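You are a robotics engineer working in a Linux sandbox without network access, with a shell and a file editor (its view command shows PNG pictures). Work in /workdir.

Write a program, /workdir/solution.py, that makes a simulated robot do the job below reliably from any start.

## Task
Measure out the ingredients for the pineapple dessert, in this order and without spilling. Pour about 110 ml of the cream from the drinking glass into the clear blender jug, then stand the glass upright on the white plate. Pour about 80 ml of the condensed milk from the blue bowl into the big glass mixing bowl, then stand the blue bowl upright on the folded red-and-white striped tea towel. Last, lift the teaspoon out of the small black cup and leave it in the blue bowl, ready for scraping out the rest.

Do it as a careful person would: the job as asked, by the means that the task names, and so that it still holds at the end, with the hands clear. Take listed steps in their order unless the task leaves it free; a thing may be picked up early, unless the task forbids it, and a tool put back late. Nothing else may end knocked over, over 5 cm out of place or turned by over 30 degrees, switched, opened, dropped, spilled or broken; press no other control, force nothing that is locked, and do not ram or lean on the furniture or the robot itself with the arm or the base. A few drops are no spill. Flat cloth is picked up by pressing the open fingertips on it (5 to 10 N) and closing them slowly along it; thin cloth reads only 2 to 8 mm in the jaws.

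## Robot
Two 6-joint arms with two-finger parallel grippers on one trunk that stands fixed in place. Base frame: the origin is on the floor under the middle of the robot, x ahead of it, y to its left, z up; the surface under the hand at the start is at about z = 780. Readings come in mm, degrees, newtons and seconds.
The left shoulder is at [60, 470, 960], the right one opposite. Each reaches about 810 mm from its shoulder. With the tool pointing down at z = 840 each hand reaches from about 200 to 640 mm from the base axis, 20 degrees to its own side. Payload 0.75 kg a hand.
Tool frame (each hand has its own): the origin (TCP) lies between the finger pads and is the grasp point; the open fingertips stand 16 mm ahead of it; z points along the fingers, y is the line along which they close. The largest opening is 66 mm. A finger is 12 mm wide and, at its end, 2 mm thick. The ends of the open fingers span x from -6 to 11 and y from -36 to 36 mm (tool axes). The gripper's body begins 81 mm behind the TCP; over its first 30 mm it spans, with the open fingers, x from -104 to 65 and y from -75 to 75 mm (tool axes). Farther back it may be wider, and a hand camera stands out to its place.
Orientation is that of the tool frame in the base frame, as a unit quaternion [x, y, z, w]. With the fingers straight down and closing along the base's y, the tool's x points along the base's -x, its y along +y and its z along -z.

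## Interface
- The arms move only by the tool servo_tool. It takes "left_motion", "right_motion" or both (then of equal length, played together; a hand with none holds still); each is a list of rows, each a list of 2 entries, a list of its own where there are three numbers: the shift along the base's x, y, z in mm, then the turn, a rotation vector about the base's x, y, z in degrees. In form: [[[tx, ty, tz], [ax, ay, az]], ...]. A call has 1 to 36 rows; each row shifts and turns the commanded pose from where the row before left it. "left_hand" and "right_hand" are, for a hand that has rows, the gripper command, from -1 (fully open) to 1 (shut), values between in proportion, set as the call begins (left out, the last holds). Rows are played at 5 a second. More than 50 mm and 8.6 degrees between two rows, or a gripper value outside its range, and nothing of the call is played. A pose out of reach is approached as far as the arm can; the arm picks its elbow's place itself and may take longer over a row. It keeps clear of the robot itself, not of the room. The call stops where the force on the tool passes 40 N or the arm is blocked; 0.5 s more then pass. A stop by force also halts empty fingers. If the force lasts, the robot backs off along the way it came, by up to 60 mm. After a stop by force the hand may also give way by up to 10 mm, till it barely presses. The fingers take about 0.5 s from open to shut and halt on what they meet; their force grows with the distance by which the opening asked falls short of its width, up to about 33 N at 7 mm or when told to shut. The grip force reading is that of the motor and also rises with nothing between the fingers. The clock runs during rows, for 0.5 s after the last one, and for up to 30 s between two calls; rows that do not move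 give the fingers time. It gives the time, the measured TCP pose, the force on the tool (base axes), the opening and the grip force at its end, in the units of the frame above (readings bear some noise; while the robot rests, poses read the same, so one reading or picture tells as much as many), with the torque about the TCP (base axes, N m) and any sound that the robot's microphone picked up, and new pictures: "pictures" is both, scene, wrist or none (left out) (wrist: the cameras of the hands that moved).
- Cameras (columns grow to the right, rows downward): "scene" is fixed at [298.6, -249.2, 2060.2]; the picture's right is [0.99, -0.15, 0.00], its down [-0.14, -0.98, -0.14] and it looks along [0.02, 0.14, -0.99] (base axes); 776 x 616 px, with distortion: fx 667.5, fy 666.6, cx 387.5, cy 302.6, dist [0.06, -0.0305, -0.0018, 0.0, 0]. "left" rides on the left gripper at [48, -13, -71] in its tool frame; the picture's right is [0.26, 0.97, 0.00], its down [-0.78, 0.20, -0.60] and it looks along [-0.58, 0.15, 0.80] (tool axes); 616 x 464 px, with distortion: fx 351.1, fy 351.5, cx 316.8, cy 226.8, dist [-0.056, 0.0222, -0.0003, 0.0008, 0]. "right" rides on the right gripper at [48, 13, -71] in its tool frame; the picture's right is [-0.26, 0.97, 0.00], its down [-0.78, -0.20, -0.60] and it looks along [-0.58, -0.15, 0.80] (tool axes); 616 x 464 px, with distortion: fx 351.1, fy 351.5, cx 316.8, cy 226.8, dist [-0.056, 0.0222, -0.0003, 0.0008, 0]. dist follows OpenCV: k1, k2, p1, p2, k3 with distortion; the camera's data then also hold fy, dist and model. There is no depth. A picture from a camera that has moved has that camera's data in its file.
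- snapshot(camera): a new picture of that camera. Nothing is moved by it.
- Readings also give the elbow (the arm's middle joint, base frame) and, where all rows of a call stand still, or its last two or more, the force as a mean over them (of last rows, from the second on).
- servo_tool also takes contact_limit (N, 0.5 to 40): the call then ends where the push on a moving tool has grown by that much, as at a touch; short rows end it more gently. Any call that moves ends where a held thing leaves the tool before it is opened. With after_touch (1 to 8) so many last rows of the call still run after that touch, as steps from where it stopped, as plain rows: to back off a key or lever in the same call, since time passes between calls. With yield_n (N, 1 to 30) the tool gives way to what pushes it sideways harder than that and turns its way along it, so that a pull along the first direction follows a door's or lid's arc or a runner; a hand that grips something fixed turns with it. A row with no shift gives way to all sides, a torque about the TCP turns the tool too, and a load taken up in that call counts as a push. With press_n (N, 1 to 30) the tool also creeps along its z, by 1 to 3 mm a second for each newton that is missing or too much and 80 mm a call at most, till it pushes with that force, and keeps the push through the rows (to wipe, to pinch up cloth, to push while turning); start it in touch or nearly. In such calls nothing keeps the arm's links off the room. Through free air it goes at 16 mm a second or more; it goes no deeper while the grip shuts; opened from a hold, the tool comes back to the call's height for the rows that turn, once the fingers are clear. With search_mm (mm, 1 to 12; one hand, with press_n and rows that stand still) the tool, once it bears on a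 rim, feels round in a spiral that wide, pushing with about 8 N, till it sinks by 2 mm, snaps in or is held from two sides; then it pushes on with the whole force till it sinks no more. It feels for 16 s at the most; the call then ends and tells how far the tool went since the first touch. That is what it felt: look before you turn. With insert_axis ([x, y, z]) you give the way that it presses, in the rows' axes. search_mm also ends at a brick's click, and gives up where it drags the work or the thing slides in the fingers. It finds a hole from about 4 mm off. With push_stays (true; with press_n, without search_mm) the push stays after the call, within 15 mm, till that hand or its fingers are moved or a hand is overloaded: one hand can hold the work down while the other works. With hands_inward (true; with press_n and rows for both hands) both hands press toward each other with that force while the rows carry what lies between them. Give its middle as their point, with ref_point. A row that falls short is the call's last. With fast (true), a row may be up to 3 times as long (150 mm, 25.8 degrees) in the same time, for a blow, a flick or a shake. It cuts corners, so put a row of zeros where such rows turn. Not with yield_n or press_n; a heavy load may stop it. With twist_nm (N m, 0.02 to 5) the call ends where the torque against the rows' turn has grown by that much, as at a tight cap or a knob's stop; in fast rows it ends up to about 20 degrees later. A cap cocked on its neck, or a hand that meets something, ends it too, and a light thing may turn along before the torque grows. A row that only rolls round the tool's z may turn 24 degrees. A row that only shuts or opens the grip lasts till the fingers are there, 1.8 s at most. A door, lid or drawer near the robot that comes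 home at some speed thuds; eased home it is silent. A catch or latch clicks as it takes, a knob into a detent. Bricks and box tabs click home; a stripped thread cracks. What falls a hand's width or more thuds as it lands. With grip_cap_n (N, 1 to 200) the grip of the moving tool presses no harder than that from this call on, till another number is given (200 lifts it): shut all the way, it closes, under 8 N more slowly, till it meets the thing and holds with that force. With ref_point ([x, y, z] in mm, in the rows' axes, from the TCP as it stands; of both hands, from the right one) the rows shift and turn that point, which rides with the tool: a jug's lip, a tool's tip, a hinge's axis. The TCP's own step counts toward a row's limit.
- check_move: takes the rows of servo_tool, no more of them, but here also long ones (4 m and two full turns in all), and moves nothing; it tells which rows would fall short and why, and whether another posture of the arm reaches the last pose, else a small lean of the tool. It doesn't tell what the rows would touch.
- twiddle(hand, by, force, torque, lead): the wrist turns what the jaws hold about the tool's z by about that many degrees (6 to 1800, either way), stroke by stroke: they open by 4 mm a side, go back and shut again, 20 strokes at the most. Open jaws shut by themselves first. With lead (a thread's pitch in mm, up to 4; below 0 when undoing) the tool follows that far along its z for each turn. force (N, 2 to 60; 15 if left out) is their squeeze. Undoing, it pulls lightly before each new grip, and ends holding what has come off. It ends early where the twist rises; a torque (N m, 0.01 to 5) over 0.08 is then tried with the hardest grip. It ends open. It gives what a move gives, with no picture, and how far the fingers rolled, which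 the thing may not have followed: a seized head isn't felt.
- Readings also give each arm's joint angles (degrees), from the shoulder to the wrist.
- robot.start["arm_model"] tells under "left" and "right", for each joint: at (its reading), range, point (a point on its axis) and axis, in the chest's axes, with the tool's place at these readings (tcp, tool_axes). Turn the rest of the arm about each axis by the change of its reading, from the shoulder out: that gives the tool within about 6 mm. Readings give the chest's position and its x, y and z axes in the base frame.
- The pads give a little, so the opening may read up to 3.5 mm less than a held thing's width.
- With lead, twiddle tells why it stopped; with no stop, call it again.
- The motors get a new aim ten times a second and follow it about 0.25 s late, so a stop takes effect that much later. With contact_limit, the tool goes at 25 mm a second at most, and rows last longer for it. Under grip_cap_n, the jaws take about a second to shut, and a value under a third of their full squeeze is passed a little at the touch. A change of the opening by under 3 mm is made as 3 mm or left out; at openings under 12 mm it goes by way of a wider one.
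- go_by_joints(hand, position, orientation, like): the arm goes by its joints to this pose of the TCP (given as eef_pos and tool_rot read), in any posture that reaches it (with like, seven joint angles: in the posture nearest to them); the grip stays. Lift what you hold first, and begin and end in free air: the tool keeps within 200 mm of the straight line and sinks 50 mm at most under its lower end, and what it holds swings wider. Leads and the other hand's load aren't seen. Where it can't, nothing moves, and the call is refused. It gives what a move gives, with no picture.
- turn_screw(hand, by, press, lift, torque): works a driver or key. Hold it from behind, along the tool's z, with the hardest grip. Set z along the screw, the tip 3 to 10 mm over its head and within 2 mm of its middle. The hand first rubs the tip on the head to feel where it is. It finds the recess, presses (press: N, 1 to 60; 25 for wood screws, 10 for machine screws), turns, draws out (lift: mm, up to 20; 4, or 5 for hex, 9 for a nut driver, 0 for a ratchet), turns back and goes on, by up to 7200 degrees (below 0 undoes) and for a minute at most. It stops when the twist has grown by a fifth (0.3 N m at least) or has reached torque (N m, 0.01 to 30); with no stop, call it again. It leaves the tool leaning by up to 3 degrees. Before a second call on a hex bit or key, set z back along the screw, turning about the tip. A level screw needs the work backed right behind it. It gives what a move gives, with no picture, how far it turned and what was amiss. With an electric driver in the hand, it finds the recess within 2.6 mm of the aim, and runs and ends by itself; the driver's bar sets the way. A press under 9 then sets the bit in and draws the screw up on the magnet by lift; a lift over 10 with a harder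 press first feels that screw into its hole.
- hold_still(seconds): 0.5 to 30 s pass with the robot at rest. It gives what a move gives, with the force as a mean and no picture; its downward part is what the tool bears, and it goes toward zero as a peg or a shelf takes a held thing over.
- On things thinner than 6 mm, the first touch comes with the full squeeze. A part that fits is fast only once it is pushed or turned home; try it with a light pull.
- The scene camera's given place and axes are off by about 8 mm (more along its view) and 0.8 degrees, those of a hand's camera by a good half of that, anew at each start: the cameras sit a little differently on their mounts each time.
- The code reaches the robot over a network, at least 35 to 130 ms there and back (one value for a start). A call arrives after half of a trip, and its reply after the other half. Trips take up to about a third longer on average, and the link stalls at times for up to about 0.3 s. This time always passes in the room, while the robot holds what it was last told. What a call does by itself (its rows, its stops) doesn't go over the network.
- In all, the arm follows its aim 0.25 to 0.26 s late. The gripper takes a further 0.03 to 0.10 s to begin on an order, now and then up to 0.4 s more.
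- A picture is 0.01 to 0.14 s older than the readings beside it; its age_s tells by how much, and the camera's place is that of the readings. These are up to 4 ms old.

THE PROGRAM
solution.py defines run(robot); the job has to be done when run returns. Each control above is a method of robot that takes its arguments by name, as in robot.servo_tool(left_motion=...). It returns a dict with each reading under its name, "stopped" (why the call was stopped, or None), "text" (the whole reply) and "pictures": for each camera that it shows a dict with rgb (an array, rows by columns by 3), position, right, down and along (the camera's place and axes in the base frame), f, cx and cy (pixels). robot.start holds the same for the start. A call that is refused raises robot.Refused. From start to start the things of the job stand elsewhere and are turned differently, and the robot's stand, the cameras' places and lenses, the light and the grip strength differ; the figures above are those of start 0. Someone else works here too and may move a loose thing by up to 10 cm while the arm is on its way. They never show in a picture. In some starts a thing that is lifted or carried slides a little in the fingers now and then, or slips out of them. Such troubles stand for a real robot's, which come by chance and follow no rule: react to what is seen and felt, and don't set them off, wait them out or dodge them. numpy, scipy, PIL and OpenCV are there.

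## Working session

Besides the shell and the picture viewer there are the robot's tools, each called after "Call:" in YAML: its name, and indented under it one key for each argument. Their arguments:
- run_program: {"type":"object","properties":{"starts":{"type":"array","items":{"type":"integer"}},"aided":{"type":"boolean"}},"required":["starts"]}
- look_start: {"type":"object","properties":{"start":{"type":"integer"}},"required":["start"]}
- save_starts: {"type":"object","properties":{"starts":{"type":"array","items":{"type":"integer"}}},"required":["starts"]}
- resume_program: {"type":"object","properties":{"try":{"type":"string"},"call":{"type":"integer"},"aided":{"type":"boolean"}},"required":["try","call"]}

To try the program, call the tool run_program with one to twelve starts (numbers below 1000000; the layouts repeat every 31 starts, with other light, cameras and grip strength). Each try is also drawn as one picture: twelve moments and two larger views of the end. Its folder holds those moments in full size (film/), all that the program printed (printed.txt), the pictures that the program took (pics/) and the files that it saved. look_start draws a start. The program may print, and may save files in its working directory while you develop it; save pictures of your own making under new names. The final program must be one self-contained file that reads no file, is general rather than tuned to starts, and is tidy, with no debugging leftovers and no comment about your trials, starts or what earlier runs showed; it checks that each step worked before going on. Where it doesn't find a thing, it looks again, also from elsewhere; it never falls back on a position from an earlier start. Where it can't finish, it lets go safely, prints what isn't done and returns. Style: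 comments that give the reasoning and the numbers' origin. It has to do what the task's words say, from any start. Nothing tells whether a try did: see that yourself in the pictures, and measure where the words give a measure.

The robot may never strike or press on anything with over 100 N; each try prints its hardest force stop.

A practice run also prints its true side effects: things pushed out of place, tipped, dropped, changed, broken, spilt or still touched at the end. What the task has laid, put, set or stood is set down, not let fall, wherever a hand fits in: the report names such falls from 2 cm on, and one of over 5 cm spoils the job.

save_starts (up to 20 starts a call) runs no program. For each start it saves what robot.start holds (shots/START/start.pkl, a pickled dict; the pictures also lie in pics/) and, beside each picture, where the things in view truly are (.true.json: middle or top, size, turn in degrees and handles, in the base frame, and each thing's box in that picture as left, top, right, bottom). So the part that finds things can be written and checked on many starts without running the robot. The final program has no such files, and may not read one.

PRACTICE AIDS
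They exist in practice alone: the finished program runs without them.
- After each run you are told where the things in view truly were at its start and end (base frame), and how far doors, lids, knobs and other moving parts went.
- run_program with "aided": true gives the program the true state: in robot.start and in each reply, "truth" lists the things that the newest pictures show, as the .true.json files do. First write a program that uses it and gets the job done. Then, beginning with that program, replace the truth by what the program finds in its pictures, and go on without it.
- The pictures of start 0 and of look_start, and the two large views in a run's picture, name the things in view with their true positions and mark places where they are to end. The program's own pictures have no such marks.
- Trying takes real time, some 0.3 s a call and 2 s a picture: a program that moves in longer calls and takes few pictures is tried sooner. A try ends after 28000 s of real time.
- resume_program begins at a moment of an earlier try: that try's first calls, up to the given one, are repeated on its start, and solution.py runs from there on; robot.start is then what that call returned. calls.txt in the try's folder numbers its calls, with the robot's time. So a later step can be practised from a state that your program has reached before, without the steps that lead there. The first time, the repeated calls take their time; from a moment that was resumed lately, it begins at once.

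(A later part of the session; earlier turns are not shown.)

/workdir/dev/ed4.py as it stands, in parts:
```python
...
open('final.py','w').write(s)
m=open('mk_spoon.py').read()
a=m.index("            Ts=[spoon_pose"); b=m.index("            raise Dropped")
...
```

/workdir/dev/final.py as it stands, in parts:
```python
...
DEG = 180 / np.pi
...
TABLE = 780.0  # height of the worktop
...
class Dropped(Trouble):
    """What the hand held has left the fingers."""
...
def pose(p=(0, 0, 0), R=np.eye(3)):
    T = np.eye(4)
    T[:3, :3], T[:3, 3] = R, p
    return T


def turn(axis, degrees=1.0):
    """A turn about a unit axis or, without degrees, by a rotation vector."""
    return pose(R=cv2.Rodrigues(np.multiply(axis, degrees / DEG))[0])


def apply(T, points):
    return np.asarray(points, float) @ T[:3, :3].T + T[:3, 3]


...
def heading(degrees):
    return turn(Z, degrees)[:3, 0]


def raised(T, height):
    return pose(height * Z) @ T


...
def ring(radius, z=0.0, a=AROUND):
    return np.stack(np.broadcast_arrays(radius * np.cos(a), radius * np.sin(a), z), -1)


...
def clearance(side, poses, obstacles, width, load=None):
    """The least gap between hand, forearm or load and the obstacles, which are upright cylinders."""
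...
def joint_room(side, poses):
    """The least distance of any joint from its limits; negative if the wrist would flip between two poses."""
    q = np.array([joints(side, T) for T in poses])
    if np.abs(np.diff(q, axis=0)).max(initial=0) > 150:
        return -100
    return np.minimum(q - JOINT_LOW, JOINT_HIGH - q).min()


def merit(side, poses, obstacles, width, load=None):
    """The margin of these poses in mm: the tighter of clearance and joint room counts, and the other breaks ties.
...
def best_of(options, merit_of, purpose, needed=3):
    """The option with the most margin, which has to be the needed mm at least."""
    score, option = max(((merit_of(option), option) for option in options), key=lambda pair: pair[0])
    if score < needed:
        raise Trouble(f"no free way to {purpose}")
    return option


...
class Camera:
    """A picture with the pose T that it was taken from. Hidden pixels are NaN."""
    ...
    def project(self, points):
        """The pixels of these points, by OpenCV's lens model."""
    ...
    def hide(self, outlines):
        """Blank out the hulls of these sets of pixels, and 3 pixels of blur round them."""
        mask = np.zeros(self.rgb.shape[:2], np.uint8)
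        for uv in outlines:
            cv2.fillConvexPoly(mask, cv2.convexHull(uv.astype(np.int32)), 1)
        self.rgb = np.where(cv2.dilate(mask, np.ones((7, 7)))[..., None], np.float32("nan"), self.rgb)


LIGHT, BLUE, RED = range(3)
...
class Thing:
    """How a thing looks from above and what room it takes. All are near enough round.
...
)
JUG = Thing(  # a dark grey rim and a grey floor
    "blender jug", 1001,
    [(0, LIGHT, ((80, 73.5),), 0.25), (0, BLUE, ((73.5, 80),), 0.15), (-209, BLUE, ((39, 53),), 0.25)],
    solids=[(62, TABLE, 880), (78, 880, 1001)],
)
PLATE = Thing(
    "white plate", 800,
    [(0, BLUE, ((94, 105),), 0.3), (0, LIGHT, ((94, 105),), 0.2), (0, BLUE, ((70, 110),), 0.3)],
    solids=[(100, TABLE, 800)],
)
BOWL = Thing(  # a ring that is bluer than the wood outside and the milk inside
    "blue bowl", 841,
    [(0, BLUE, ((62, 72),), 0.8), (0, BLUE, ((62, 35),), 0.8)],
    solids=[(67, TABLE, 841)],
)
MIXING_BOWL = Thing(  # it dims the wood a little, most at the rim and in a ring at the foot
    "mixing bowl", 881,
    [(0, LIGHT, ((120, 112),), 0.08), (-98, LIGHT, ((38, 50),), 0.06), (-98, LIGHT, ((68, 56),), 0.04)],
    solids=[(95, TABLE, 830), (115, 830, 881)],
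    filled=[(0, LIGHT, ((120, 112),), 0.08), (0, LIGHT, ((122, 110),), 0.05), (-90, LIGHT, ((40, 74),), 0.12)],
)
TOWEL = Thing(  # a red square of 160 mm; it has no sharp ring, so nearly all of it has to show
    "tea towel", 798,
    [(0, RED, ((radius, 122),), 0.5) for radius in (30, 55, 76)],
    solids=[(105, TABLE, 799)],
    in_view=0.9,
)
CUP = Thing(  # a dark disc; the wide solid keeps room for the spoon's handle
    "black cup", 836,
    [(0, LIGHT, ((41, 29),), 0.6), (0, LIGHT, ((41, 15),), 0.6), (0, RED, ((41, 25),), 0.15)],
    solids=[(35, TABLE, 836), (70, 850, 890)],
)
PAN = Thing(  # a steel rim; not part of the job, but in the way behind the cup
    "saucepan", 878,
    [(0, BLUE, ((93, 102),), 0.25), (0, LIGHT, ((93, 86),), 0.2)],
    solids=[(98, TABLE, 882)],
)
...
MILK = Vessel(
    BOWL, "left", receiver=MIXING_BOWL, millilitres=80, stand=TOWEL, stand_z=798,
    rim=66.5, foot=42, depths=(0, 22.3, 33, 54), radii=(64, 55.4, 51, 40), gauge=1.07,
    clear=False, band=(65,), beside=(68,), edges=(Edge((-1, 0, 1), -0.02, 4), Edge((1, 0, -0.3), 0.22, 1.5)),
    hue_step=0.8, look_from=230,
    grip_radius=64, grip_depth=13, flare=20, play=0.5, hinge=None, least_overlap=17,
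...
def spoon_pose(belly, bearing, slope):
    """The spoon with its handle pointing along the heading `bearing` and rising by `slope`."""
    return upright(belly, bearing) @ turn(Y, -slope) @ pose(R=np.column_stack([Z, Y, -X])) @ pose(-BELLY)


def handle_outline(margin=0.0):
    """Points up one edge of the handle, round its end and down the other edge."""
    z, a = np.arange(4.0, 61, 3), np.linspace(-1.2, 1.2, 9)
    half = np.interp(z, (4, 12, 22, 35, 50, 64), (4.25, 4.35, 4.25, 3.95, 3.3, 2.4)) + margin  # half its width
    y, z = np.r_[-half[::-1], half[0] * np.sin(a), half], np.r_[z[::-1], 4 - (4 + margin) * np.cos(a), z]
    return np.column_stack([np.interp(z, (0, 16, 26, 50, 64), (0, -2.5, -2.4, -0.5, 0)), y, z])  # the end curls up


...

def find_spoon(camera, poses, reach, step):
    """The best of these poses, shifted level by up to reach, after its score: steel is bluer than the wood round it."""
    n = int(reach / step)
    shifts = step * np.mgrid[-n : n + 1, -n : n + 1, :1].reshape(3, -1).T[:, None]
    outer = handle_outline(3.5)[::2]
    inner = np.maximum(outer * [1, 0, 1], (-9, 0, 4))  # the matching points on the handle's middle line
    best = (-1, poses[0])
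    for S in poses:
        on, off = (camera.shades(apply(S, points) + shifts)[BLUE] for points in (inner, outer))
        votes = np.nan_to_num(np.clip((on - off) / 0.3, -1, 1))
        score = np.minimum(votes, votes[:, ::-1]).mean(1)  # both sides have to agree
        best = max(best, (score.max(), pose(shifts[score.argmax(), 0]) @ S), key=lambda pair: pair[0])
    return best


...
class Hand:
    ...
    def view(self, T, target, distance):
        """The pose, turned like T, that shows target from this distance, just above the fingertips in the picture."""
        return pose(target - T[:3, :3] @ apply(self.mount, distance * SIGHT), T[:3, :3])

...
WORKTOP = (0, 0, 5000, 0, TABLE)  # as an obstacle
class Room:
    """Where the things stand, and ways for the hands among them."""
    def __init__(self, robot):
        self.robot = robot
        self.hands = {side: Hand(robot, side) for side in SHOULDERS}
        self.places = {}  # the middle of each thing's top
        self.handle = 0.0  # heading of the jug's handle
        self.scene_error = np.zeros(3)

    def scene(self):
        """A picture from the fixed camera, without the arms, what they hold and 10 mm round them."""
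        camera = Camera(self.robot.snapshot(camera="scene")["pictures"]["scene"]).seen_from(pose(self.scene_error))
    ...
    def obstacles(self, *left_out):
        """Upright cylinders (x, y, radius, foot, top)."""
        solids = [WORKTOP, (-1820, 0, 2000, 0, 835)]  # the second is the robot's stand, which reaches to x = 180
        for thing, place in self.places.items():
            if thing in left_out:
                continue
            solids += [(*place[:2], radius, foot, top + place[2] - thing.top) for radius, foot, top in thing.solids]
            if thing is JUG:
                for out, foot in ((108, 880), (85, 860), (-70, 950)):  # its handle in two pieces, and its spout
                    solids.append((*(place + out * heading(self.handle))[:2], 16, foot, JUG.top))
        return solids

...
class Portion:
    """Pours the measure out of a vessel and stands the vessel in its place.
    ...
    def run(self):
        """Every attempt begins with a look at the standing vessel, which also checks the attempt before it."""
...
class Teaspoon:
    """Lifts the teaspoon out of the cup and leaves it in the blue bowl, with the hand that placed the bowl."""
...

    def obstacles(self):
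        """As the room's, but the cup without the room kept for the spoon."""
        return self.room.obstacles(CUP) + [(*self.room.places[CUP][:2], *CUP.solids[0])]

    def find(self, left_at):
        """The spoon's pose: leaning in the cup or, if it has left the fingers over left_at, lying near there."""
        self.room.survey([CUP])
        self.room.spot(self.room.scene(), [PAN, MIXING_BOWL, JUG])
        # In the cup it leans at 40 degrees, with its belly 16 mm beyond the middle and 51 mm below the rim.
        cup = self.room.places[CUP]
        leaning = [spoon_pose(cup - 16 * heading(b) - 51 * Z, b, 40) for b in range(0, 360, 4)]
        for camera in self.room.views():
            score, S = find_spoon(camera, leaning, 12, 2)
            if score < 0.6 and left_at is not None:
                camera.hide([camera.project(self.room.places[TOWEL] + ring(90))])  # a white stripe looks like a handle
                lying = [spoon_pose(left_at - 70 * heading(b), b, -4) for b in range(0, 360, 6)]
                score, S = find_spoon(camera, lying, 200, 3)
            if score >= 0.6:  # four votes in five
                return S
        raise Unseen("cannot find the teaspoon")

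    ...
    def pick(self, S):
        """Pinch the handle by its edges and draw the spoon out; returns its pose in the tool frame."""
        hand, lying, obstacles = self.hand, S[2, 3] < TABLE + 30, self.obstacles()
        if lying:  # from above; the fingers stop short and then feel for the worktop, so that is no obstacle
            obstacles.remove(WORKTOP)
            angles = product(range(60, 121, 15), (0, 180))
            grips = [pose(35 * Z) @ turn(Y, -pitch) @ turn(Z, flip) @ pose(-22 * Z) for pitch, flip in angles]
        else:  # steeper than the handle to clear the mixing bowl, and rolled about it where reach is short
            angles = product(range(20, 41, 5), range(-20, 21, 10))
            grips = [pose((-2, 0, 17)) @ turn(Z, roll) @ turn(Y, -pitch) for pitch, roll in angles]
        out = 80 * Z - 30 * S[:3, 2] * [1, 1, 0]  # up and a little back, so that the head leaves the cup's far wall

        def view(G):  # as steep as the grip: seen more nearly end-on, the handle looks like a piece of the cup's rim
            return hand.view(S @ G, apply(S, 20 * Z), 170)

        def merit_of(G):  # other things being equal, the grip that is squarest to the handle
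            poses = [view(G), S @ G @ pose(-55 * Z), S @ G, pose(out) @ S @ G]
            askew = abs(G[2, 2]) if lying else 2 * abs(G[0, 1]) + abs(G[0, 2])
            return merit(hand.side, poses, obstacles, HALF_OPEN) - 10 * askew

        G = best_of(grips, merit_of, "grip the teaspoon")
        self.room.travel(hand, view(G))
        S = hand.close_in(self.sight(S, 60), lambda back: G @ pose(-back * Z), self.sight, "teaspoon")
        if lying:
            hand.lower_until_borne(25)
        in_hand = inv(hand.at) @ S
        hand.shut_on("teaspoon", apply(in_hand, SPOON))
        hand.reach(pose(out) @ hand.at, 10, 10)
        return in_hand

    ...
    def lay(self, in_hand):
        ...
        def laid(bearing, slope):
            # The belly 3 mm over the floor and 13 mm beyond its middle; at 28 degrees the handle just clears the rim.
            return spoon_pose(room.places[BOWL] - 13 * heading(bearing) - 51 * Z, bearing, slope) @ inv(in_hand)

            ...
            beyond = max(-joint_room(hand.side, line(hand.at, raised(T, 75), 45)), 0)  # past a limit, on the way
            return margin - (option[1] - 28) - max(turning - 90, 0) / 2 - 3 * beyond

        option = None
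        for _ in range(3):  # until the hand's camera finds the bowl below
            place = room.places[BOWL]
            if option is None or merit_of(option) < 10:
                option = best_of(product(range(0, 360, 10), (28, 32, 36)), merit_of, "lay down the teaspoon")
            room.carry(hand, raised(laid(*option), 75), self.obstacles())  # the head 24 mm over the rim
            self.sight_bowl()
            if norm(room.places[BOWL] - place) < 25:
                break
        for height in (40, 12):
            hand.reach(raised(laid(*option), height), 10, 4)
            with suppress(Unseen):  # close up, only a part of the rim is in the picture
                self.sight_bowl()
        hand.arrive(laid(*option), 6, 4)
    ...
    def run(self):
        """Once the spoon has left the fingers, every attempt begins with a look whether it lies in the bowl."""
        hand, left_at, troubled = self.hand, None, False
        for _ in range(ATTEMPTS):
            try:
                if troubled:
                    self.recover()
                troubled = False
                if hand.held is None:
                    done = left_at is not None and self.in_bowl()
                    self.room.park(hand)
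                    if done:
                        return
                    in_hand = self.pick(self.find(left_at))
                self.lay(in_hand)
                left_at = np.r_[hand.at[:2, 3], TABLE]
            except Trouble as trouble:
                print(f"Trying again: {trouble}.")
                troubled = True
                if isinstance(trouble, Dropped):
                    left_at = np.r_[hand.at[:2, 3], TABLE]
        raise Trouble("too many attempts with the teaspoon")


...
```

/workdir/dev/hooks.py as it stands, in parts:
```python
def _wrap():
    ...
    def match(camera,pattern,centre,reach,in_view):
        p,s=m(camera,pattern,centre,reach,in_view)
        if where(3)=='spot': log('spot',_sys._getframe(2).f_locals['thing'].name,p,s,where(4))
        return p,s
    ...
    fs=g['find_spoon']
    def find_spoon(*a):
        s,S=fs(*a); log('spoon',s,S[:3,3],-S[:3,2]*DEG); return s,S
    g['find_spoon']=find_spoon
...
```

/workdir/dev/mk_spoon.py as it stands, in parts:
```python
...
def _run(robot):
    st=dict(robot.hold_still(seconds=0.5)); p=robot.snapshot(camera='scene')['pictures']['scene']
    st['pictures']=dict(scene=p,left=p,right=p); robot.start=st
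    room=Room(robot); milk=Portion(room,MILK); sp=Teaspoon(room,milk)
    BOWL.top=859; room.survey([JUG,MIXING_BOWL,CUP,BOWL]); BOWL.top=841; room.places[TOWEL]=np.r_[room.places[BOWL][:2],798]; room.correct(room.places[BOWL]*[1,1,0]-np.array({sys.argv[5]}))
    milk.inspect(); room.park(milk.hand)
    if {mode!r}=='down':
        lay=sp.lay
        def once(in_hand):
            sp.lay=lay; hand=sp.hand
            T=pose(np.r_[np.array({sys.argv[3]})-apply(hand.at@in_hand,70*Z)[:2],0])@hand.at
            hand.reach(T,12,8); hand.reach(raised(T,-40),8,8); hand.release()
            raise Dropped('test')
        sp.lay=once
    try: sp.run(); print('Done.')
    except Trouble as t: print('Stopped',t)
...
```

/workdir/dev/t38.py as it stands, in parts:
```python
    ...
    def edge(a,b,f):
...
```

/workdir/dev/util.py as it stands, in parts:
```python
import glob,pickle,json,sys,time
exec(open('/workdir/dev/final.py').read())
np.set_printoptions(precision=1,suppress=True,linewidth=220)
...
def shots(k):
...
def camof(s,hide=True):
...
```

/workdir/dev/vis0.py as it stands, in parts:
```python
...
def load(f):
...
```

View /workdir/dev/s.jpg

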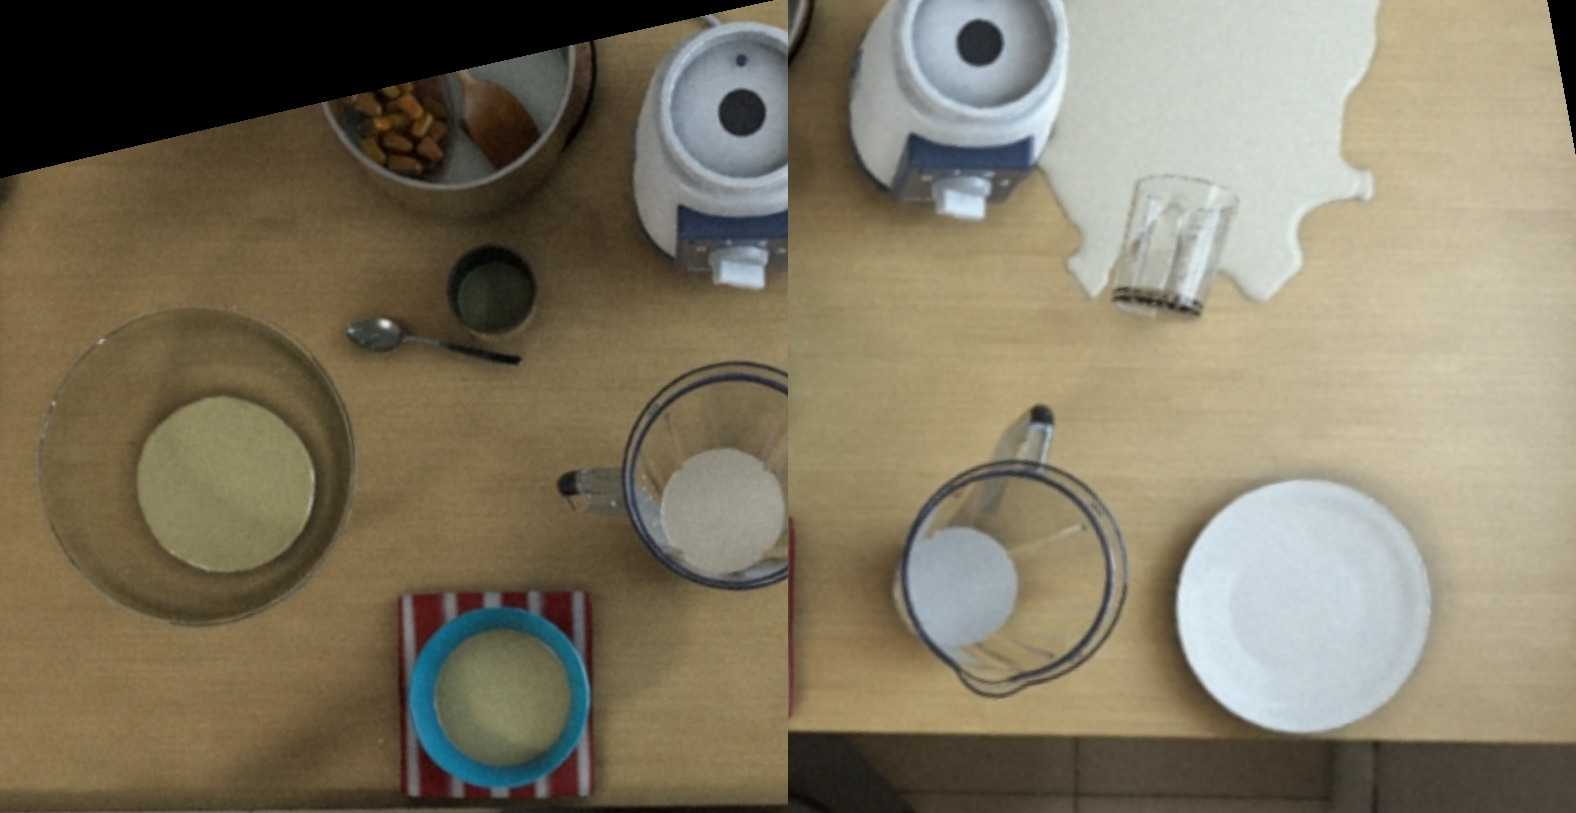

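```bash
cd /workdir/dev; cat > t58.py <<'E'
from util import *
from multiprocessing import Pool
def mkroom(n):
    d=json.load(open(f'../shots/{n}/pics/000_scene.true.json')); T={t['name']:t for t in d['things']}
    class R: start=pickle.load(open(f'../shots/{n}/start.pkl','rb'))
    room=Room(R)
    for t,nm in ((JUG,'blender jug'),(PLATE,'side plate'),(BOWL,'folded tea towel'),(MIXING_BOWL,'glass mixing bowl'),(TOWEL,'folded tea towel')):
        room.places[t]=np.r_[T[nm]['centre'][:2],t.top]
    room.places[BOWL][2]=859
    room.handle=T['blender jug']['yaw']+180; room.places[JUG][:2]-=28*heading(room.handle)[:2]
    room.places[CUP]=np.r_[np.array(T['teaspoon']['centre'][:2])+(6,-26),836]; room.places[PAN]=room.places[CUP]+(157,29,42)
    return room
def feas(room,S,alongs,pitches,rolls,width,flips=(0,180)):
    sp=Teaspoon(room,Portion(room,MILK)); hand=sp.hand; ob=sp.obstacles(); ob.remove(WORKTOP); best=(-1e9,)
    for z,p,r,f in product(alongs,pitches,rolls,flips):
        G=pose(z*Z)@turn(Z,r)@turn(Y,-p)@turn(Z,f)@pose(-22*Z)
        poses=[hand.view(S@G,apply(S,20*Z),170),S@G@pose(-55*Z),S@G@pose(10*Z),raised(S@G,80)]
        best=max(best,(merit('left',poses,ob,width),z,p,r,f,clearance('left',poses,ob,width),joint_room('left',poses)))
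    return best
OPT=dict(now=((35,),range(60,121,15),(0,),33),along=((15,35,55),range(45,136,15),(0,),33),roll=((15,35,55),range(45,136,15),(-30,-15,0,15,30),33),narrow=((15,35,55,75),range(45,136,15),(-30,-15,0,15,30),22))
def one(j):
    rng=np.random.default_rng(j); room=mkroom(j%31); cup=room.places[CUP]
    while True:
        s=rng.uniform(0,1)**2; mid=(cup+45*heading(105))*(1-s)+s*room.places[BOWL]+rng.normal(size=3)*40; b=rng.uniform(0,360)
        S=spoon_pose(np.r_[mid[:2],TABLE]-65*heading(b),b,-4); P=apply(S,np.outer(np.linspace(0,135,10),Z))
        if all(norm(P[:,:2]-room.places[t][:2],axis=1).min()>r for t,r in ((CUP,38),(PAN,100),(MIXING_BOWL,80),(JUG,62),(TOWEL,85))): break
    return [feas(room,S,*o)[0] for o in OPT.values()]
if __name__=='__main__':
    room=mkroom(114%31); S=spoon_pose(np.array([566,145,780])+65*heading(81),81+180,-4)
    for k,o in OPT.items(): print(k,np.array(feas(room,S,*o)))
    with Pool() as P: R=np.array(P.map(one,range(124)))
    print(list(OPT),(R>3).mean(0)*100,(R>10).mean(0)*100)
E
time python3 t58.py
```

```text
now [-27.8  35.  120.    0.    0.  -25.8   5.7]
along [ -9.7  55.  120.    0.    0.   -9.7   9.8]
roll [ -7.   55.  105.  -30.    0.   -7.2   9.2]
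narrow [ -4.4  75.  105.    0.    0.   -1.9  -2.6]
['now', 'along', 'roll', 'narrow'] [29.  42.7 68.5 75.8] [19.4 28.2 51.6 57.3]
real	1m41.808s
user	3m1.859s
sys	0m9.612s
```

```bash
cd /workdir/dev; sed -i "s/^OPT=.*/OPT=dict(a=((15,30,45),range(45,136,15),(-15,0,15),33),b=((15,30,45),range(45,136,15),(-20,-10,0,10,20),24))/; s/(R>10).mean(0)\*100/(R>-3).mean(0)*100,(R>-8).mean(0)*100/" t58.py; time python3 t58.py; python3 - <<'E'
import pickle
st=pickle.load(open('../shots/0/start.pkl','rb'))
print([j['range'] for j in st['arm_model']['left']['joints']] if 'joints' in st['arm_model']['left'] else st['arm_model']['left'])
E
ls ../runs | head -40 | tr '\n' ' '; grep -c . ../runs/032_start114/calls.txt; sed -n 256,266p ../runs/032_start114/calls.txt | cut -c1-150
```

```text
a [-13.3  45.  120.  -15.    0.  -14.   20.6]
b [-12.9  45.  105.  -20.    0.  -13.7  22. ]
['a', 'b'] [61.3 66.1] [71. 79.] [82.3 88.7]
{'at': [0.13, -19.24, 0.0, 90.89, -0.09, 108.86, 0.12], 'range': [[-175.0, 175.0], [-104.0, 70.0], [0.0, 0.0], [2.0, 178.0], [-175.0, 175.0], [-105.0, 126.0], [-175.0, 175.0]], 'point': [[60.0, 470.0, -48.1], [60.0, 470.0, 0.0], [60.0, 470.0, 0.0], [17.4, 470.1, 302.9], [207.2, 469.7, 365.8], [302.1, 469.4, 397.3], [301.2, 469.6, 292.6]], 'axis': [[0.0, 0.0, -1.0], [0.0023, 1.0, 0.0], [0.0, 0.0, 0.0], [0.0023, 1.0, 0.0], [-0.9492, 0.0022, -0.3148], [0.0018, 1.0, 0.0015], [0.009, -0.0015, 1.0]], 'slides': [False, False, False, False, False, False, False], 'tcp': [300.4, 469.8, 197.6], 'tool_axes': [[-1.0, -0.0011, 0.0082], [-0.0011, 1.0, 0.0016], [-0.0082, 0.0015, -1.0]]}
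003_start1 004_start1 005_start1 006_start1 007_start1 008_start1 009_start1 009_start2 010_start3 011_start3 012_start3 013_start3 014_start3 014_start4 015_start3 016_start1 016_start3 016_start8 017_start0 017_start1 017_start12 017_start16 017_start3 017_start7 018_start0 018_start1 018_start12 018_start16 018_start3 018_start7 019_start1 019_start12 019_start16 020_start16 021_start12 022_start1 023_start40 023_start44 023_start48 023_start49 336
256 664.9 s servo_tool
257 665.0 s snapshot
258 667.1 s servo_tool
259 670.6 s servo_tool
260 672.4 s servo_tool
261 674.8 s servo_tool
262 676.4 s servo_tool
263 677.5 s servo_tool
264 680.5 s servo_tool
265 688.5 s servo_tool
266 692.9 s servo_tool
real	1m17.966s
user	2m17.308s
sys	0m9.814s
```

```bash
cd /workdir/dev; cp final.py old/final_v4.py; cat > e4.py <<'E'
s=open('final.py').read()
def rep(a,b):
    global s
    assert s.count(a)==1,(a,s.count(a)); s=s.replace(a,b)
rep('''def handle_outline(margin=0.0):
    """Points up one edge of the handle, round its end and down the other edge."""
    z, a = np.arange(4.0, 61, 3), np.linspace(-1.2, 1.2, 9)
    half = np.interp(z, (4, 12, 22, 35, 50, 64), (4.25, 4.35, 4.25, 3.95, 3.3, 2.4)) + margin  # half its width
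''','''def handle_outline(margin=0.0, with_head=False):
    """Points up one edge of the handle, round its end and down the other edge."""
    z, a = np.r_[np.arange(4.0, 61, 3), np.arange(104, 131, 3) if with_head else []], np.linspace(-1.2, 1.2, 9)
    half = margin + np.interp(z, (4, 12, 22, 35, 50, 64, 104, 116, 131), (4.25, 4.35, 4.25, 3.95, 3.3, 2.4, 12, 15, 12))
''')
rep('''def find_spoon(camera, poses, reach, step):''','''def find_spoon(camera, poses, reach, step, with_head=False):''')
rep('''    outer = handle_outline(3.5)[::2]
''','''    outer = handle_outline(3.5, with_head)[::2]
''')
rep('''                camera.hide([camera.project(self.room.places[TOWEL] + ring(90))])  # a white stripe looks like a handle
                lying = [spoon_pose(left_at - 70 * heading(b), b, -4) for b in range(0, 360, 6)]
                score, S = find_spoon(camera, lying, 200, 3)
''','''                # A steel rim or a white stripe would look like a handle.
                camera.hide([camera.project(places[thing] + ring(100)) for thing in (TOWEL, PAN) if thing in places])
                lying = [spoon_pose(left_at - 70 * heading(b), b, -4) for b in range(0, 360, 5)]
                score, S = find_spoon(camera, lying, 180, 3, with_head=True)
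''')
rep('''        cup = self.room.places[CUP]
        leaning = [spoon_pose(cup - 16 * heading(b) - 51 * Z, b, 40) for b in range(0, 360, 4)]
''','''        places = self.room.places
        leaning = [spoon_pose(places[CUP] - 16 * heading(b) - 51 * Z, b, 40) for b in range(0, 360, 4)]
''')
rep('''            angles = product(range(60, 121, 15), (0, 180))
            grips = [pose(35 * Z) @ turn(Y, -pitch) @ turn(Z, flip) @ pose(-22 * Z) for pitch, flip in angles]
''','''            grips = [
                pose(along * Z) @ turn(Z, roll) @ turn(Y, -pitch) @ turn(Z, flip) @ pose(-22 * Z)
                for along, roll, pitch, flip in product((35, 15, 55), (0, -15, 15), range(45, 136, 15), (0, 180))
            ]
''')
rep('''            askew = abs(G[2, 2]) if lying else 2 * abs(G[0, 1]) + abs(G[0, 2])
''','''            askew = 2 * abs(G[0, 1]) + abs(G[2, 2] if lying else G[0, 2])
''')
rep('''        G = best_of(grips, merit_of, "grip the teaspoon")
''','''        # The balls that stand for the fingers are about 1 cm too wide, which a fallen spoon may need.
        G = best_of(grips, merit_of, "grip the teaspoon", -10 if lying else 3)
''')
open('final.py','w').write(s)
E
python3 e4.py; awk 'length>120' final.py; cat > t59.py <<'E'
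from util import *
for k in ('032_start114','027_start70','028_start70','029_start70','030_start70'):
    try: S=shots(k)
    except Exception as e: print(k,e); continue
    n=0
    for s in S:
        sp=[a for nm,a in s.notes if nm=='spoon']
        if s.side=='scene' and len(sp)==2 and n<3:
            n+=1; c=camof(s); at=np.r_[sp[1][1][:2],780]; t=time.time()
            lying=[spoon_pose(at-70*heading(b),b,-4) for b in range(0,360,5)]
            sc,P=find_spoon(c,lying,180,3,True); print(k,s.i,'old %.2f'%sp[1][0],sp[1][1],sp[1][2],'new %.2f'%sc,P[:3,3],-P[:3,2]*DEG,'%.1fs'%(time.time()-t))
            c.hide([c.project(apply(P,np.array([(0,y,z) for y in(-20,20) for z in (-10,150)])))]); sc,P=find_spoon(c,lying,180,3,True); print('   second %.2f'%sc,P[:3,3])
E
python3 t59.py
```

```text
032_start114 275 old 0.90 [557.5  97.4 782.6] [-11.9 -55.9  -4. ] new 0.90 [561.1  62.9 782.6] [ -9.9 -56.3  -4. ] 5.8s
   second 0.62 [703.8 146.1 782.6]
032_start114 285 old 0.91 [554.5  82.4 782.6] [-11.9 -55.9  -4. ] new 0.94 [561.1  62.9 782.6] [ -9.9 -56.3  -4. ] 5.5s
   second 0.60 [703.8 146.1 782.6]
032_start114 295 old 0.91 [717.7 206.3 782.6] [23.2 52.2 -4. ] new 0.88 [562.4  69.8 782.6] [ -9.9 -56.3  -4. ] 5.7s
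   second 0.62 [702.1 144.  782.6]
027_start70 'left'
028_start70 'left'
029_start70 'left'
030_start70 'left'
```

```bash
cd /workdir/dev; python3 - <<'E'
s=open('mk_spoon.py').read()
s=s.replace("    try: sp.run()","""    if {mode!r}=='dropped':
        pick,find=sp.pick,sp.find
        def once(S):
            sp.pick=pick; sp.find=lambda left_at: find(np.r_[np.array({sys.argv[3]}),780.]); raise Dropped('test')
        sp.pick=once; sp.find=lambda left_at: None; wd=room.withdraw
        def w1(hand): room.withdraw=wd
        room.withdraw=w1
    try: sp.run()""")
open('mk_spoon.py','w').write(s)
E
python3 mk_spoon.py 032_start114 dropped "[575,190]" 0 "[288,91,0]"
```

```text
(no output)
```

Call:
resume_program:
  try: "032_start114"
  call: 267

```text
start 114: the program ran to its end; ended at 749 s after 21 calls; force stops 0; side effects: none; picture: runs/033_start114/film.png
truly, at the start (base frame, mm): drinking glass middle [587.0, -301.0, 826.0], turned 136.0 degrees; blender jug middle [430.0, -60.0, 891.0], turned -90.0 degrees; side plate middle [311.0, -364.0, 790.0], turned 99.0 degrees; blue bowl middle [460.0, 110.0, 811.0], turned -90.0 degrees; glass mixing bowl middle [460.0, 310.0, 830.0], turned -90.0 degrees; folded tea towel middle [290.0, 100.0, 788.0], turned -90.0 degrees; teaspoon middle [592.0, 124.0, 834.0], turned -75.0 degrees; filler cap middle [320.0, 700.0, 801.0], turned -90.0 degrees; blender lid middle [320.0, 700.0, 792.0], turned -90.0 degrees
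truly, at the end (base frame, mm): drinking glass middle [314.0, -371.0, 832.0], turned 167.0 degrees; blender jug middle [430.0, -60.0, 891.0], turned -90.0 degrees; side plate middle [311.0, -364.0, 790.0], turned 99.0 degrees; blue bowl middle [288.0, 91.0, 827.0], turned -110.0 degrees; glass mixing bowl middle [460.0, 310.0, 830.0], turned -90.0 degrees; folded tea towel middle [290.0, 100.0, 788.0], turned -90.0 degrees; teaspoon middle [566.0, 145.0, 787.0], turned 81.0 degrees; blender lid middle [320.0, 700.0, 792.0], turned -90.0 degrees; whisk middle [610.0, 635.0, 807.0], turned 2.0 degrees
truly, parts that move: kitchen scale tare button slides from 0 (shut) to 2 (open) mm: -0 at the start, -0 to -0 on the way, -0 at the end; jug safety pin slides from 0 (shut) to 5 (open) mm: -0 at the start, -0 to -0 on the way, -0 at the end; blender speed dial turns from 0 (shut) to 135 (open) degrees: 0 at the start, 0 to 0 on the way, 0 at the end
#4 spot blender jug [ 437.2  -93.6 1001. ] 0.58 survey
#4 spot mixing bowl [ 765. -118.  881.] 0.60 survey
#4 spot mixing bowl [462.2 297.2 881. ] 1.00 survey
#4 spot black cup [605.2  81.9 836. ] 0.82 survey
#4 spot blue bowl [291.2  72.  859. ] 0.91 survey
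#4 best grip the blue bowl 26.29 -60
#6 standing p [-54.   16.7 186.2] ax [ 30.3  19.9 -44.4] lev 0.00 up [ 30.3  19.9 -44.4] share 1.00 0.00 516.35
#9 standing p [-33.6  13.3 140. ] ax [ 29.1  21.2 -44.5] lev 31.21 up [ 29.1  21.2 -44.5] share 1.00 1.00 162.74
#11 standing p [-35.5  13.5 137.5] ax [ 30.8  19.7 -44.1] lev 31.19 up [ 30.8  19.7 -44.1] share 1.00 1.00 162.92
Trying again: test.
#14 best grip the blue bowl 23.64 -60
#17 standing p [-33.4  10.3 140. ] ax [ 31.1  19.7 -43.9] lev 0.00 up [ 31.1  19.7 -43.9] share 1.00 0.00 516.35
#20 spot black cup [602.1 101.1 836. ] 0.88 survey
#21 spot saucepan [759. 132. 878.] 0.55 find
#21 spot mixing bowl [403.5 346.4 881. ] 0.30 find
#21 spot mixing bowl [459.1 316.4 881. ] 1.00 find
#21 spot blender jug [ 434.4  -74.6 1001. ] 0.59 find
#22 spoon 0.18 [533.5  79.1 881. ] [-42.2 -12.1  36.8]
Traceback (most recent call last):
  File "solution.py", line 1728, in run
    try: _run(_Proxy(robot))
         ~~~~^^^^^^^^^^^^^^^
  File "solution.py", line 1804, in _run
    try: sp.run(); print('Done.')
         ~~~~~~^^
  File "solution.py", line 1650, in run
    in_hand = self.pick(self.find(left_at))
                        ~~~~~~~~~^^^^^^^^^
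  File "solution.py", line 1800, in <lambda>
    sp.pick=pick; sp.find=lambda left_at: find(np.r_[np.array([575,190]),780.]); raise Dropped('test')
                                          ~~~~^^^^^^^^^^^^^^^^^^^^^^^^^^^^^^^^^
  File "solution.py", line 1536, in find
    score, S = find_spoon(camera, lying, 180, 3, with_head=True)
               ~~~~~~~~~~^^^^^^^^^^^^^^^^^^^^^^^^^^^^^^^^^^^^^^^
TypeError: _wrap.<locals>.find_spoon() got an unexpected keyword argument 'with_head'
```

```bash
cd /workdir/dev; sed -i 's/def find_spoon(\*a):/def find_spoon(*a,**k):/; s/s,S=fs(\*a);/s,S=fs(*a,**k);/' hooks.py; python3 mk_spoon.py 032_start114 dropped "[575,190]" 0 "[288,91,0]"
cat > t60.py <<'E'
from util import *
from multiprocessing import Pool
rim=JUG.pattern[:2]
P=[JUG.pattern,rim,rim+[(-190,LIGHT,((35,62),),.1)],rim+[(-190,BLUE,((35,60),),.15)]]
def one(d):
    k=d.split('/')[-1]; S=[s for s in shots(k) if s.side=='scene' and any(n=='spot' and a[0]=='blender jug' for n,a in s.notes)]
    out=[]
    for s in (S[0],S[-1]):
        c=camof(s); p0=[a for n,a in s.notes if n=='spot' and a[0]=='blender jug'][0][1]
        R=[match(c,p,p0,130,.8) for p in P]; out+=[100*r[1] for r in R]+[max(norm(r[0]-R[0][0]) for r in R)]
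    c.hide([c.project(R[0][0]+ring(85))]); out+=[100*match(c,p,np.array([460,-60,1001.]),(340,580),.8)[1] for p in P]
    return out
with Pool() as Q: R=np.array(Q.map(one,sorted(glob.glob('/workdir/runs/03[12]_*'))))
print(R.round().astype(int))
E
python3 t60.py
```

```text
[[84 81 87 86  0 78 79 86 80  1 28 30 45 34]
 [75 69 70 79  0 59 66 70 77  0 23 30 42 30]
 [80 76 84 82  1 70 78 85 81  2 32 35 37 38]
 [71 68 70 78  1 56 71 75 74  1 28 40 38 37]
 [82 82 87 86  2 75 82 88 82  1 38 36 43 39]
 [72 60 67 73  1 54 55 65 69  1 35 43 40 47]
 [84 87 91 88  0 75 87 91 83  1 33 32 45 41]
 [83 75 77 84  1 63 67 73 78  1 23 41 44 33]
 [87 81 87 87  0 84 78 85 83  1 34 34 36 35]
 [67 62 70 74  1 54 60 70 73  1 27 32 37 34]
 [72 70 71 79  1 63 72 75 78  1 24 33 34 36]
 [87 87 91 90  1 76 86 90 87  1 37 54 48 47]
 [75 69 70 79  0 58 65 69 76  1 24 30 39 31]
 [80 76 84 82  1 82 79 86 84  0 27 31 47 37]
 [77 75 83 76  1 63 71 81 62  1 36 35 42 41]
 [79 72 77 81  2 66 72 79 79  1 42 47 53 45]
 [85 84 89 89  1 72 81 87 83  1 32 27 48 40]
 [75 74 75 82  1 68 75 76 79  4 39 42 51 41]
 [79 87 91 85  1 58 83 88 74  1 32 30 44 40]
 [78 76 79 83  1 67 78 80 82  0 31 29 45 38]
 [85 80 85 87  0 80 81 87 82  1 30 30 39 38]
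 [70 67 70 77  1 53 62 68 73  0 24 37 43 36]
 [71 64 65 75  0 59 63 65 72  0 35 41 40 39]
 [71 68 70 78  1 58 69 71 75  1 26 39 43 36]]
```

Call:
resume_program:
  try: "032_start114"
  call: 267

```text
start 114: the program ran to its end; ended at 969 s after 81 calls; force stops 0; side effects: none; picture: runs/034_start114/film.png
truly, at the start (base frame, mm): drinking glass middle [587.0, -301.0, 826.0], turned 136.0 degrees; blender jug middle [430.0, -60.0, 891.0], turned -90.0 degrees; side plate middle [311.0, -364.0, 790.0], turned 99.0 degrees; blue bowl middle [460.0, 110.0, 811.0], turned -90.0 degrees; glass mixing bowl middle [460.0, 310.0, 830.0], turned -90.0 degrees; folded tea towel middle [290.0, 100.0, 788.0], turned -90.0 degrees; teaspoon middle [592.0, 124.0, 834.0], turned -75.0 degrees; filler cap middle [320.0, 700.0, 801.0], turned -90.0 degrees; blender lid middle [320.0, 700.0, 792.0], turned -90.0 degrees
truly, at the end (base frame, mm): drinking glass middle [314.0, -371.0, 832.0], turned 167.0 degrees; blender jug middle [430.0, -60.0, 891.0], turned -90.0 degrees; side plate middle [311.0, -364.0, 790.0], turned 99.0 degrees; blue bowl middle [288.0, 91.0, 827.0], turned -110.0 degrees; glass mixing bowl middle [460.0, 310.0, 830.0], turned -90.0 degrees; folded tea towel middle [290.0, 100.0, 788.0], turned -90.0 degrees; teaspoon middle [566.0, 145.0, 787.0], turned 81.0 degrees; blender lid middle [320.0, 700.0, 792.0], turned -90.0 degrees; whisk middle [610.0, 635.0, 807.0], turned 2.0 degrees
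 ]
#42 best grip the teaspoon -9.57 
Trying again: no free way for the left hand.
#44 best grip the blue bowl 23.85 -60
#47 standing p [-34.1   9.4 139.8] ax [ 30.8  19.9 -44. ] lev 0.00 up [ 30.8  19.9 -44. ] share 1.00 0.00 516.35
#50 spot black cup [602.7 101.  836. ] 0.89 survey
#51 spot saucepan [758.  132.1 878. ] 0.55 find
#51 spot mixing bowl [402.4 348.1 881. ] 0.29 find
#51 spot mixing bowl [458.7 316.3 881. ] 1.00 find
#51 spot blender jug [ 434.1  -74.8 1001. ] 0.61 find
#52 spoon 0.20 [535.8 100.1 881. ] [-43.5   6.1  36.8]
#52 spoon 0.93 [560.6  95.5 782.6] [ -9.9 -56.3  -4. ]
#52 best grip the teaspoon -5.76 
Trying again: no free way for the left hand.
#54 best grip the blue bowl 23.80 -60
#57 standing p [-33.1   9.9 140.4] ax [ 30.9  19.8 -44. ] lev 0.00 up [ 30.9  19.8 -44. ] share 1.00 0.00 516.35
#60 spot black cup [602.7 101.  836. ] 0.89 survey
#61 spot saucepan [758.4 131.3 878. ] 0.55 find
#61 spot mixing bowl [459.7 318.3 881. ] 0.30 find
#61 spot mixing bowl [458.8 316.5 881. ] 1.00 find
#61 spot blender jug [ 434.4  -75.1 1001. ] 0.62 find
#62 spoon 0.15 [690.6  74.4 881. ] [42.9 -9.1 36.8]
#62 spoon 0.96 [557.6  83.5 782.6] [ -9.9 -56.3  -4. ]
#62 best grip the teaspoon -9.38 
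Trying again: no free way for the left hand.
#64 best grip the blue bowl 24.15 -60
#67 standing p [-33.6  10.2 139.4] ax [ 31.   19.7 -44. ] lev 0.00 up [ 31.   19.7 -44. ] share 1.00 0.00 516.35
#70 spot black cup [602.3 101.  836. ] 0.88 survey
#71 spot saucepan [758.8 132.5 878. ] 0.54 find
#71 spot mixing bowl [402. 346. 881.] 0.29 find
#71 spot mixing bowl [458.8 316.5 881. ] 1.00 find
#71 spot blender jug [ 434.1  -74.8 1001. ] 0.62 find
#72 spoon 0.17 [529.7  81.  881. ] [-42.2 -12.1  36.8]
#72 spoon 0.92 [557.6  83.5 782.6] [ -9.9 -56.3  -4. ]
#72 best grip the teaspoon -9.38 
Trying again: no free way for the left hand.
#74 best grip the blue bowl 23.90 -60
#77 standing p [-33.7  10.5 140.3] ax [ 31.   19.7 -44. ] lev 0.00 up [ 31.   19.7 -44. ] share 1.00 0.00 516.35
#80 spot black cup [602.3 101.  836. ] 0.89 survey
#81 spot saucepan [759.2 131.7 878. ] 0.56 find
#81 spot mixing bowl [459.2 317.7 881. ] 0.30 find
#81 spot mixing bowl [458.8 316.5 881. ] 1.00 find
#81 spot blender jug [ 434.4  -75.1 1001. ] 0.62 find
#82 spoon 0.17 [547.2 144.2 881. ] [-33.6  28.2  36.8]
#82 spoon 0.96 [557.6  83.5 782.6] [ -9.9 -56.3  -4. ]
#82 best grip the teaspoon -9.38 
Trying again: no free way for the left hand.
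Stopped too many attempts with the teaspoon
```

```bash
cd /workdir/dev; cat > t61.py <<'E'
from t58 import *
room=mkroom(114%31); room.places[CUP]=np.array([600,98,836.]); S=spoon_pose(np.array([566,145,780])+65*heading(81),81+180,-4)
sp=Teaspoon(room,Portion(room,MILK)); hand=sp.hand; ob=sp.obstacles(); ob.remove(WORKTOP); L=[]
for z,p,r,f in product((15,35,55,65),range(45,136,15),(-15,0,15),(0,180)):
    G=pose(z*Z)@turn(Z,r)@turn(Y,-p)@turn(Z,f)@pose(-22*Z)
    poses=[hand.view(S@G,apply(S,20*Z),170),S@G@pose(-55*Z),S@G,raised(S@G,80)]
    L.append((merit('left',poses,ob,33),z,p,r,f,poses))
L.sort(key=lambda l:-l[0])
for l in L[:8]:
    print(np.array(l[:5]),[(int(min((clearance('left',[T],[o],33),o[:3]) for o in ob)[0]),int(min((clearance('left',[T],[o],33),o[:3]) for o in ob)[1][2]),int(joint_room('left',[T]))) for T in l[5]],clearance('left',l[5][:1],room.obstacles(),66))
E
python3 t61.py
```

```text
[ -4.4  65.  105.  -15.    0. ] [(21, 35, 29), (7, 115, 30), (-6, 115, 22), (35, 115, 28)] -14.0
[ -4.6  55.  120.    0.    0. ] [(10, 35, 18), (8, 115, 16), (-5, 35, 12), (34, 35, 9)] -17.237171482801955
[ -5.5  65.   90.  -15.    0. ] [(11, 16, 20), (18, 35, 24), (-6, 35, 17), (41, 35, 17)] -14.0
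[ -6.2  55.  105.  -15.    0. ] [(21, 35, 29), (15, 115, 29), (-7, 35, 21), (39, 35, 26)] -14.0
[ -6.8  65.   90.  -15.  180. ] [(24, 35, 3), (18, 35, 24), (-6, 35, 17), (41, 35, 17)] -11.644676168783803
[ -8.8  65.  120.    0.    0. ] [(10, 35, 18), (2, 115, 17), (-9, 115, 13), (36, 35, 11)] -17.237171482801955
[-11.2  65.  105.    0.    0. ] [(15, 35, -2), (17, 35, 2), (-4, 35, 5), (36, 35, -6)] -14.0
[-11.6  55.  120.    0.  180. ] [(16, 35, 2), (8, 115, 16), (-10, 115, 12), (34, 35, 9)] -14.0
```

```bash
cd /workdir/dev; cat > e5.py <<'E'
s=open('final.py').read()
def rep(a,b):
    global s
    assert s.count(a)==1,(a,s.count(a)); s=s.replace(a,b)
rep('''CUP = Thing(  # a dark disc; the wide solid keeps room for the spoon's handle
''','''CUP = Thing(  # a dark disc
''')
rep("solids=[(35, TABLE, 836), (70, 850, 890)],","solids=[(35, TABLE, 836)],")
rep('''        self.scene_error = np.zeros(3)

''','''        self.scene_error = np.zeros(3)
        self.shun_spoon = True  # until its turn comes, the spoon in the cup is an obstacle

''')
rep('''            if thing is JUG:
                for out, foot''','''            if thing is CUP and self.shun_spoon:  # whichever way the handle points
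                solids.append((*place[:2], 70, 850, 890))
            if thing is JUG:
                for out, foot''')
rep('''    def obstacles(self):
        """As the room's, but the cup without the room kept for the spoon."""
        return self.room.obstacles(CUP) + [(*self.room.places[CUP][:2], *CUP.solids[0])]

''','')
rep("S[2, 3] < TABLE + 30, self.obstacles()","S[2, 3] < TABLE + 30, self.room.obstacles()")
rep("raised(laid(*option), 75), self.obstacles())","raised(laid(*option), 75), room.obstacles())")
rep('''        hand, left_at, troubled = self.hand, None, False
''','''        hand, left_at, troubled = self.hand, None, False
        self.room.shun_spoon = False
''')
rep('''JUG = Thing(  # a dark grey rim and a grey floor
''','''JUG = Thing(  # a dark grey rim, and a floor that is less yellow than the wood, with or without cream
''')
rep("(-209, BLUE, ((39, 53),), 0.25)","(-190, BLUE, ((35, 60),), 0.15)")
open('final.py','w').write(s)
E
python3 e5.py; python3 mk_spoon.py 032_start114 dropped "[575,190]" 0 "[288,91,0]"
cat > t62.py <<'E'
from util import *
from multiprocessing import Pool
import types
old=types.ModuleType('old'); sys.modules['old']=old; exec(open('old/final_v4.py').read(),old.__dict__)
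def one(i):
    st=pickle.load(open(f'/workdir/shots/{i}/start.pkl','rb')); c=Camera(st['pictures']['scene'])
    (p,a),(q,b)=[match(c,m.JUG.pattern,np.array([460,-60,1001.]),(340,580),.8) for m in (old,sys.modules['util'])]
    return '%.0f/%.0f/%.0f'%(a*100,b*100,norm(p-q))
with Pool() as P: print(*P.map(one,range(40)))
E
python3 t62.py
```

```text
76/79/0 72/76/0 82/88/0 77/79/1 88/87/0 81/81/0 79/80/0 58/65/1 76/80/0 70/73/0 76/82/0 74/78/0 81/83/0 83/83/0 93/93/0 73/77/0 84/84/0 78/81/0 89/89/0 75/78/1 85/85/0 80/83/0 78/82/1 78/81/0 79/81/0 76/77/0 81/82/0 76/85/0 77/79/0 79/85/1 84/84/0 87/87/0 82/83/0 78/83/0 74/77/2 84/85/0 79/85/0 89/89/0 76/82/0 93/93/0
```

Call:
resume_program:
  try: "032_start114"
  call: 267

```text
start 114: the program ran to its end; ended at 1187 s after 188 calls; force stops 1, the hardest at 40 N; side effects: none; picture: runs/035_start114/film.png
truly, at the start (base frame, mm): drinking glass middle [587.0, -301.0, 826.0], turned 136.0 degrees; blender jug middle [430.0, -60.0, 891.0], turned -90.0 degrees; side plate middle [311.0, -364.0, 790.0], turned 99.0 degrees; blue bowl middle [460.0, 110.0, 811.0], turned -90.0 degrees; glass mixing bowl middle [460.0, 310.0, 830.0], turned -90.0 degrees; folded tea towel middle [290.0, 100.0, 788.0], turned -90.0 degrees; teaspoon middle [592.0, 124.0, 834.0], turned -75.0 degrees; filler cap middle [320.0, 700.0, 801.0], turned -90.0 degrees; blender lid middle [320.0, 700.0, 792.0], turned -90.0 degrees
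truly, at the end (base frame, mm): drinking glass middle [314.0, -371.0, 832.0], turned 167.0 degrees; blender jug middle [430.0, -60.0, 891.0], turned -90.0 degrees; side plate middle [311.0, -364.0, 790.0], turned 99.0 degrees; blue bowl middle [288.0, 91.0, 827.0], turned -110.0 degrees; glass mixing bowl middle [456.0, 328.0, 830.0], turned -88.0 degrees; folded tea towel middle [290.0, 100.0, 788.0], turned -90.0 degrees; teaspoon middle [566.0, 145.0, 787.0], turned 81.0 degrees; small black cup middle [611.0, 86.0, 808.0], turned -95.0 degrees; pineapple piece middle [699.0, 163.0, 814.0], turned 79.0 degrees; pineapple piece middle [705.0, 151.0, 797.0], turned 75.0 degrees; pineapple piece middle [702.0, 173.0, 806.0], turned 51.0 degrees; pineapple piece middle [708.0, 151.0, 806.0], turned 66.0 degrees; pineapple piece middle [710.0, 143.0, 815.0], turned 48.0 degrees; pineapple piece middle [709.0, 188.0, 814.0], turned 32.0 degrees; pineapple piece middle [717.0, 168.0, 814.0], turned 66.0 degrees; pineapple piece middle [723.0, 143.0, 797.0], turned -27.0 degrees
lack cup [615.4  93.3 836. ] 0.84 survey
#122 spot saucepan [758.  132.5 878. ] 0.55 find
#122 spot mixing bowl [458.5 323.7 881. ] 0.29 find
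#122 spot mixing bowl [457.5 323.5 881. ] 1.00 find
#122 spot blender jug [ 432.8  -74.  1001. ] 0.77 find
#123 spoon 0.20 [690.1  75.4 881. ] [ 42.2 -12.1  36.8]
#123 spoon 0.91 [557.6  80.5 782.6] [ -9.9 -56.3  -4. ]
#123 best grip the teaspoon 1.75 
#126 spoon 0.99 [553.1  73.  782.6] [-13.8 -55.5  -4. ]
#129 spoon 0.93 [559.2  86.1 774.9] [-12.8 -55.7  -4. ]
#131 spoon 0.90 [561.6  84.8 765.3] [-14.9 -55.2  -4. ]
#133 spoon 0.88 [568.6  91.  749.6] [-12.6 -55.8  -4. ]
Trying again: the teaspoon is no longer where it was.
#137 best grip the blue bowl 24.22 -60
#140 standing p [-39.3  -0.  150.1] ax [ 30.2  20.9 -44. ] lev 0.00 up [ 30.2  20.9 -44. ] share 1.00 0.00 516.35
#143 spot black cup [615.4  93.7 836. ] 0.84 survey
#144 spot saucepan [758.4 131.7 878. ] 0.55 find
#144 spot mixing bowl [475.5 280.  881. ] 0.28 find
#144 spot mixing bowl [457.4 323.7 881. ] 1.00 find
#144 spot blender jug [ 433.4  -74.7 1001. ] 0.76 find
#145 spoon 0.24 [705.4 122.3 881. ] [42.9  9.1 36.8]
#145 spoon 0.91 [557.6  80.5 782.6] [ -9.9 -56.3  -4. ]
#145 best grip the teaspoon 1.45 
#148 spoon 0.98 [553.1  73.  782.6] [-13.8 -55.5  -4. ]
#151 spoon 0.92 [557.7  82.6 774.3] [-16.6 -54.7  -4. ]
#153 spoon 0.89 [561.2  84.5 765.8] [-14.6 -55.3  -4. ]
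#155 spoon 0.88 [570.   91.  750.1] [-12.3 -55.8  -4. ]
#160 spoon 0.78 [567.8  75.7 741.7] [-14.1 -55.4  -4. ]
Trying again: the teaspoon is no longer where it was.
#164 best grip the blue bowl 24.23 -60
#167 standing p [-39.5   0.2 150.9] ax [ 30.3  21.  -43.9] lev 0.00 up [ 30.3  21.  -43.9] share 1.00 0.00 516.35
#170 spot black cup [615.   93.3 836. ] 0.84 survey
#171 spot saucepan [758.  132.5 878. ] 0.55 find
#171 spot mixing bowl [456.4 335.7 881. ] 0.35 find
#171 spot mixing bowl [455.3 334.1 881. ] 1.00 find
#171 spot blender jug [ 432.8  -74.  1001. ] 0.78 find
#172 spoon 0.19 [539.1 109.9 881. ] [-42.9   9.1  36.8]
#172 spoon 0.95 [557.6  83.5 782.6] [ -9.9 -56.3  -4. ]
#172 best grip the teaspoon 4.32 
#175 spoon 0.97 [553.1  71.5 782.6] [-13.8 -55.5  -4. ]
#178 spoon 0.92 [559.2  83.9 773.9] [-12.9 -55.7  -4. ]
#180 spoon 0.87 [561.8  83.5 764.5] [-14.8 -55.2  -4. ]
#184 spoon 0.88 [568.3  90.1 748. ] [-12.5 -55.8  -4. ]
#189 spoon 0.86 [572.5  80.9 735.3] [-10.3 -56.2  -4. ]
Trying again: the teaspoon is no longer where it was.
Stopped too many attempts with the teaspoon
```

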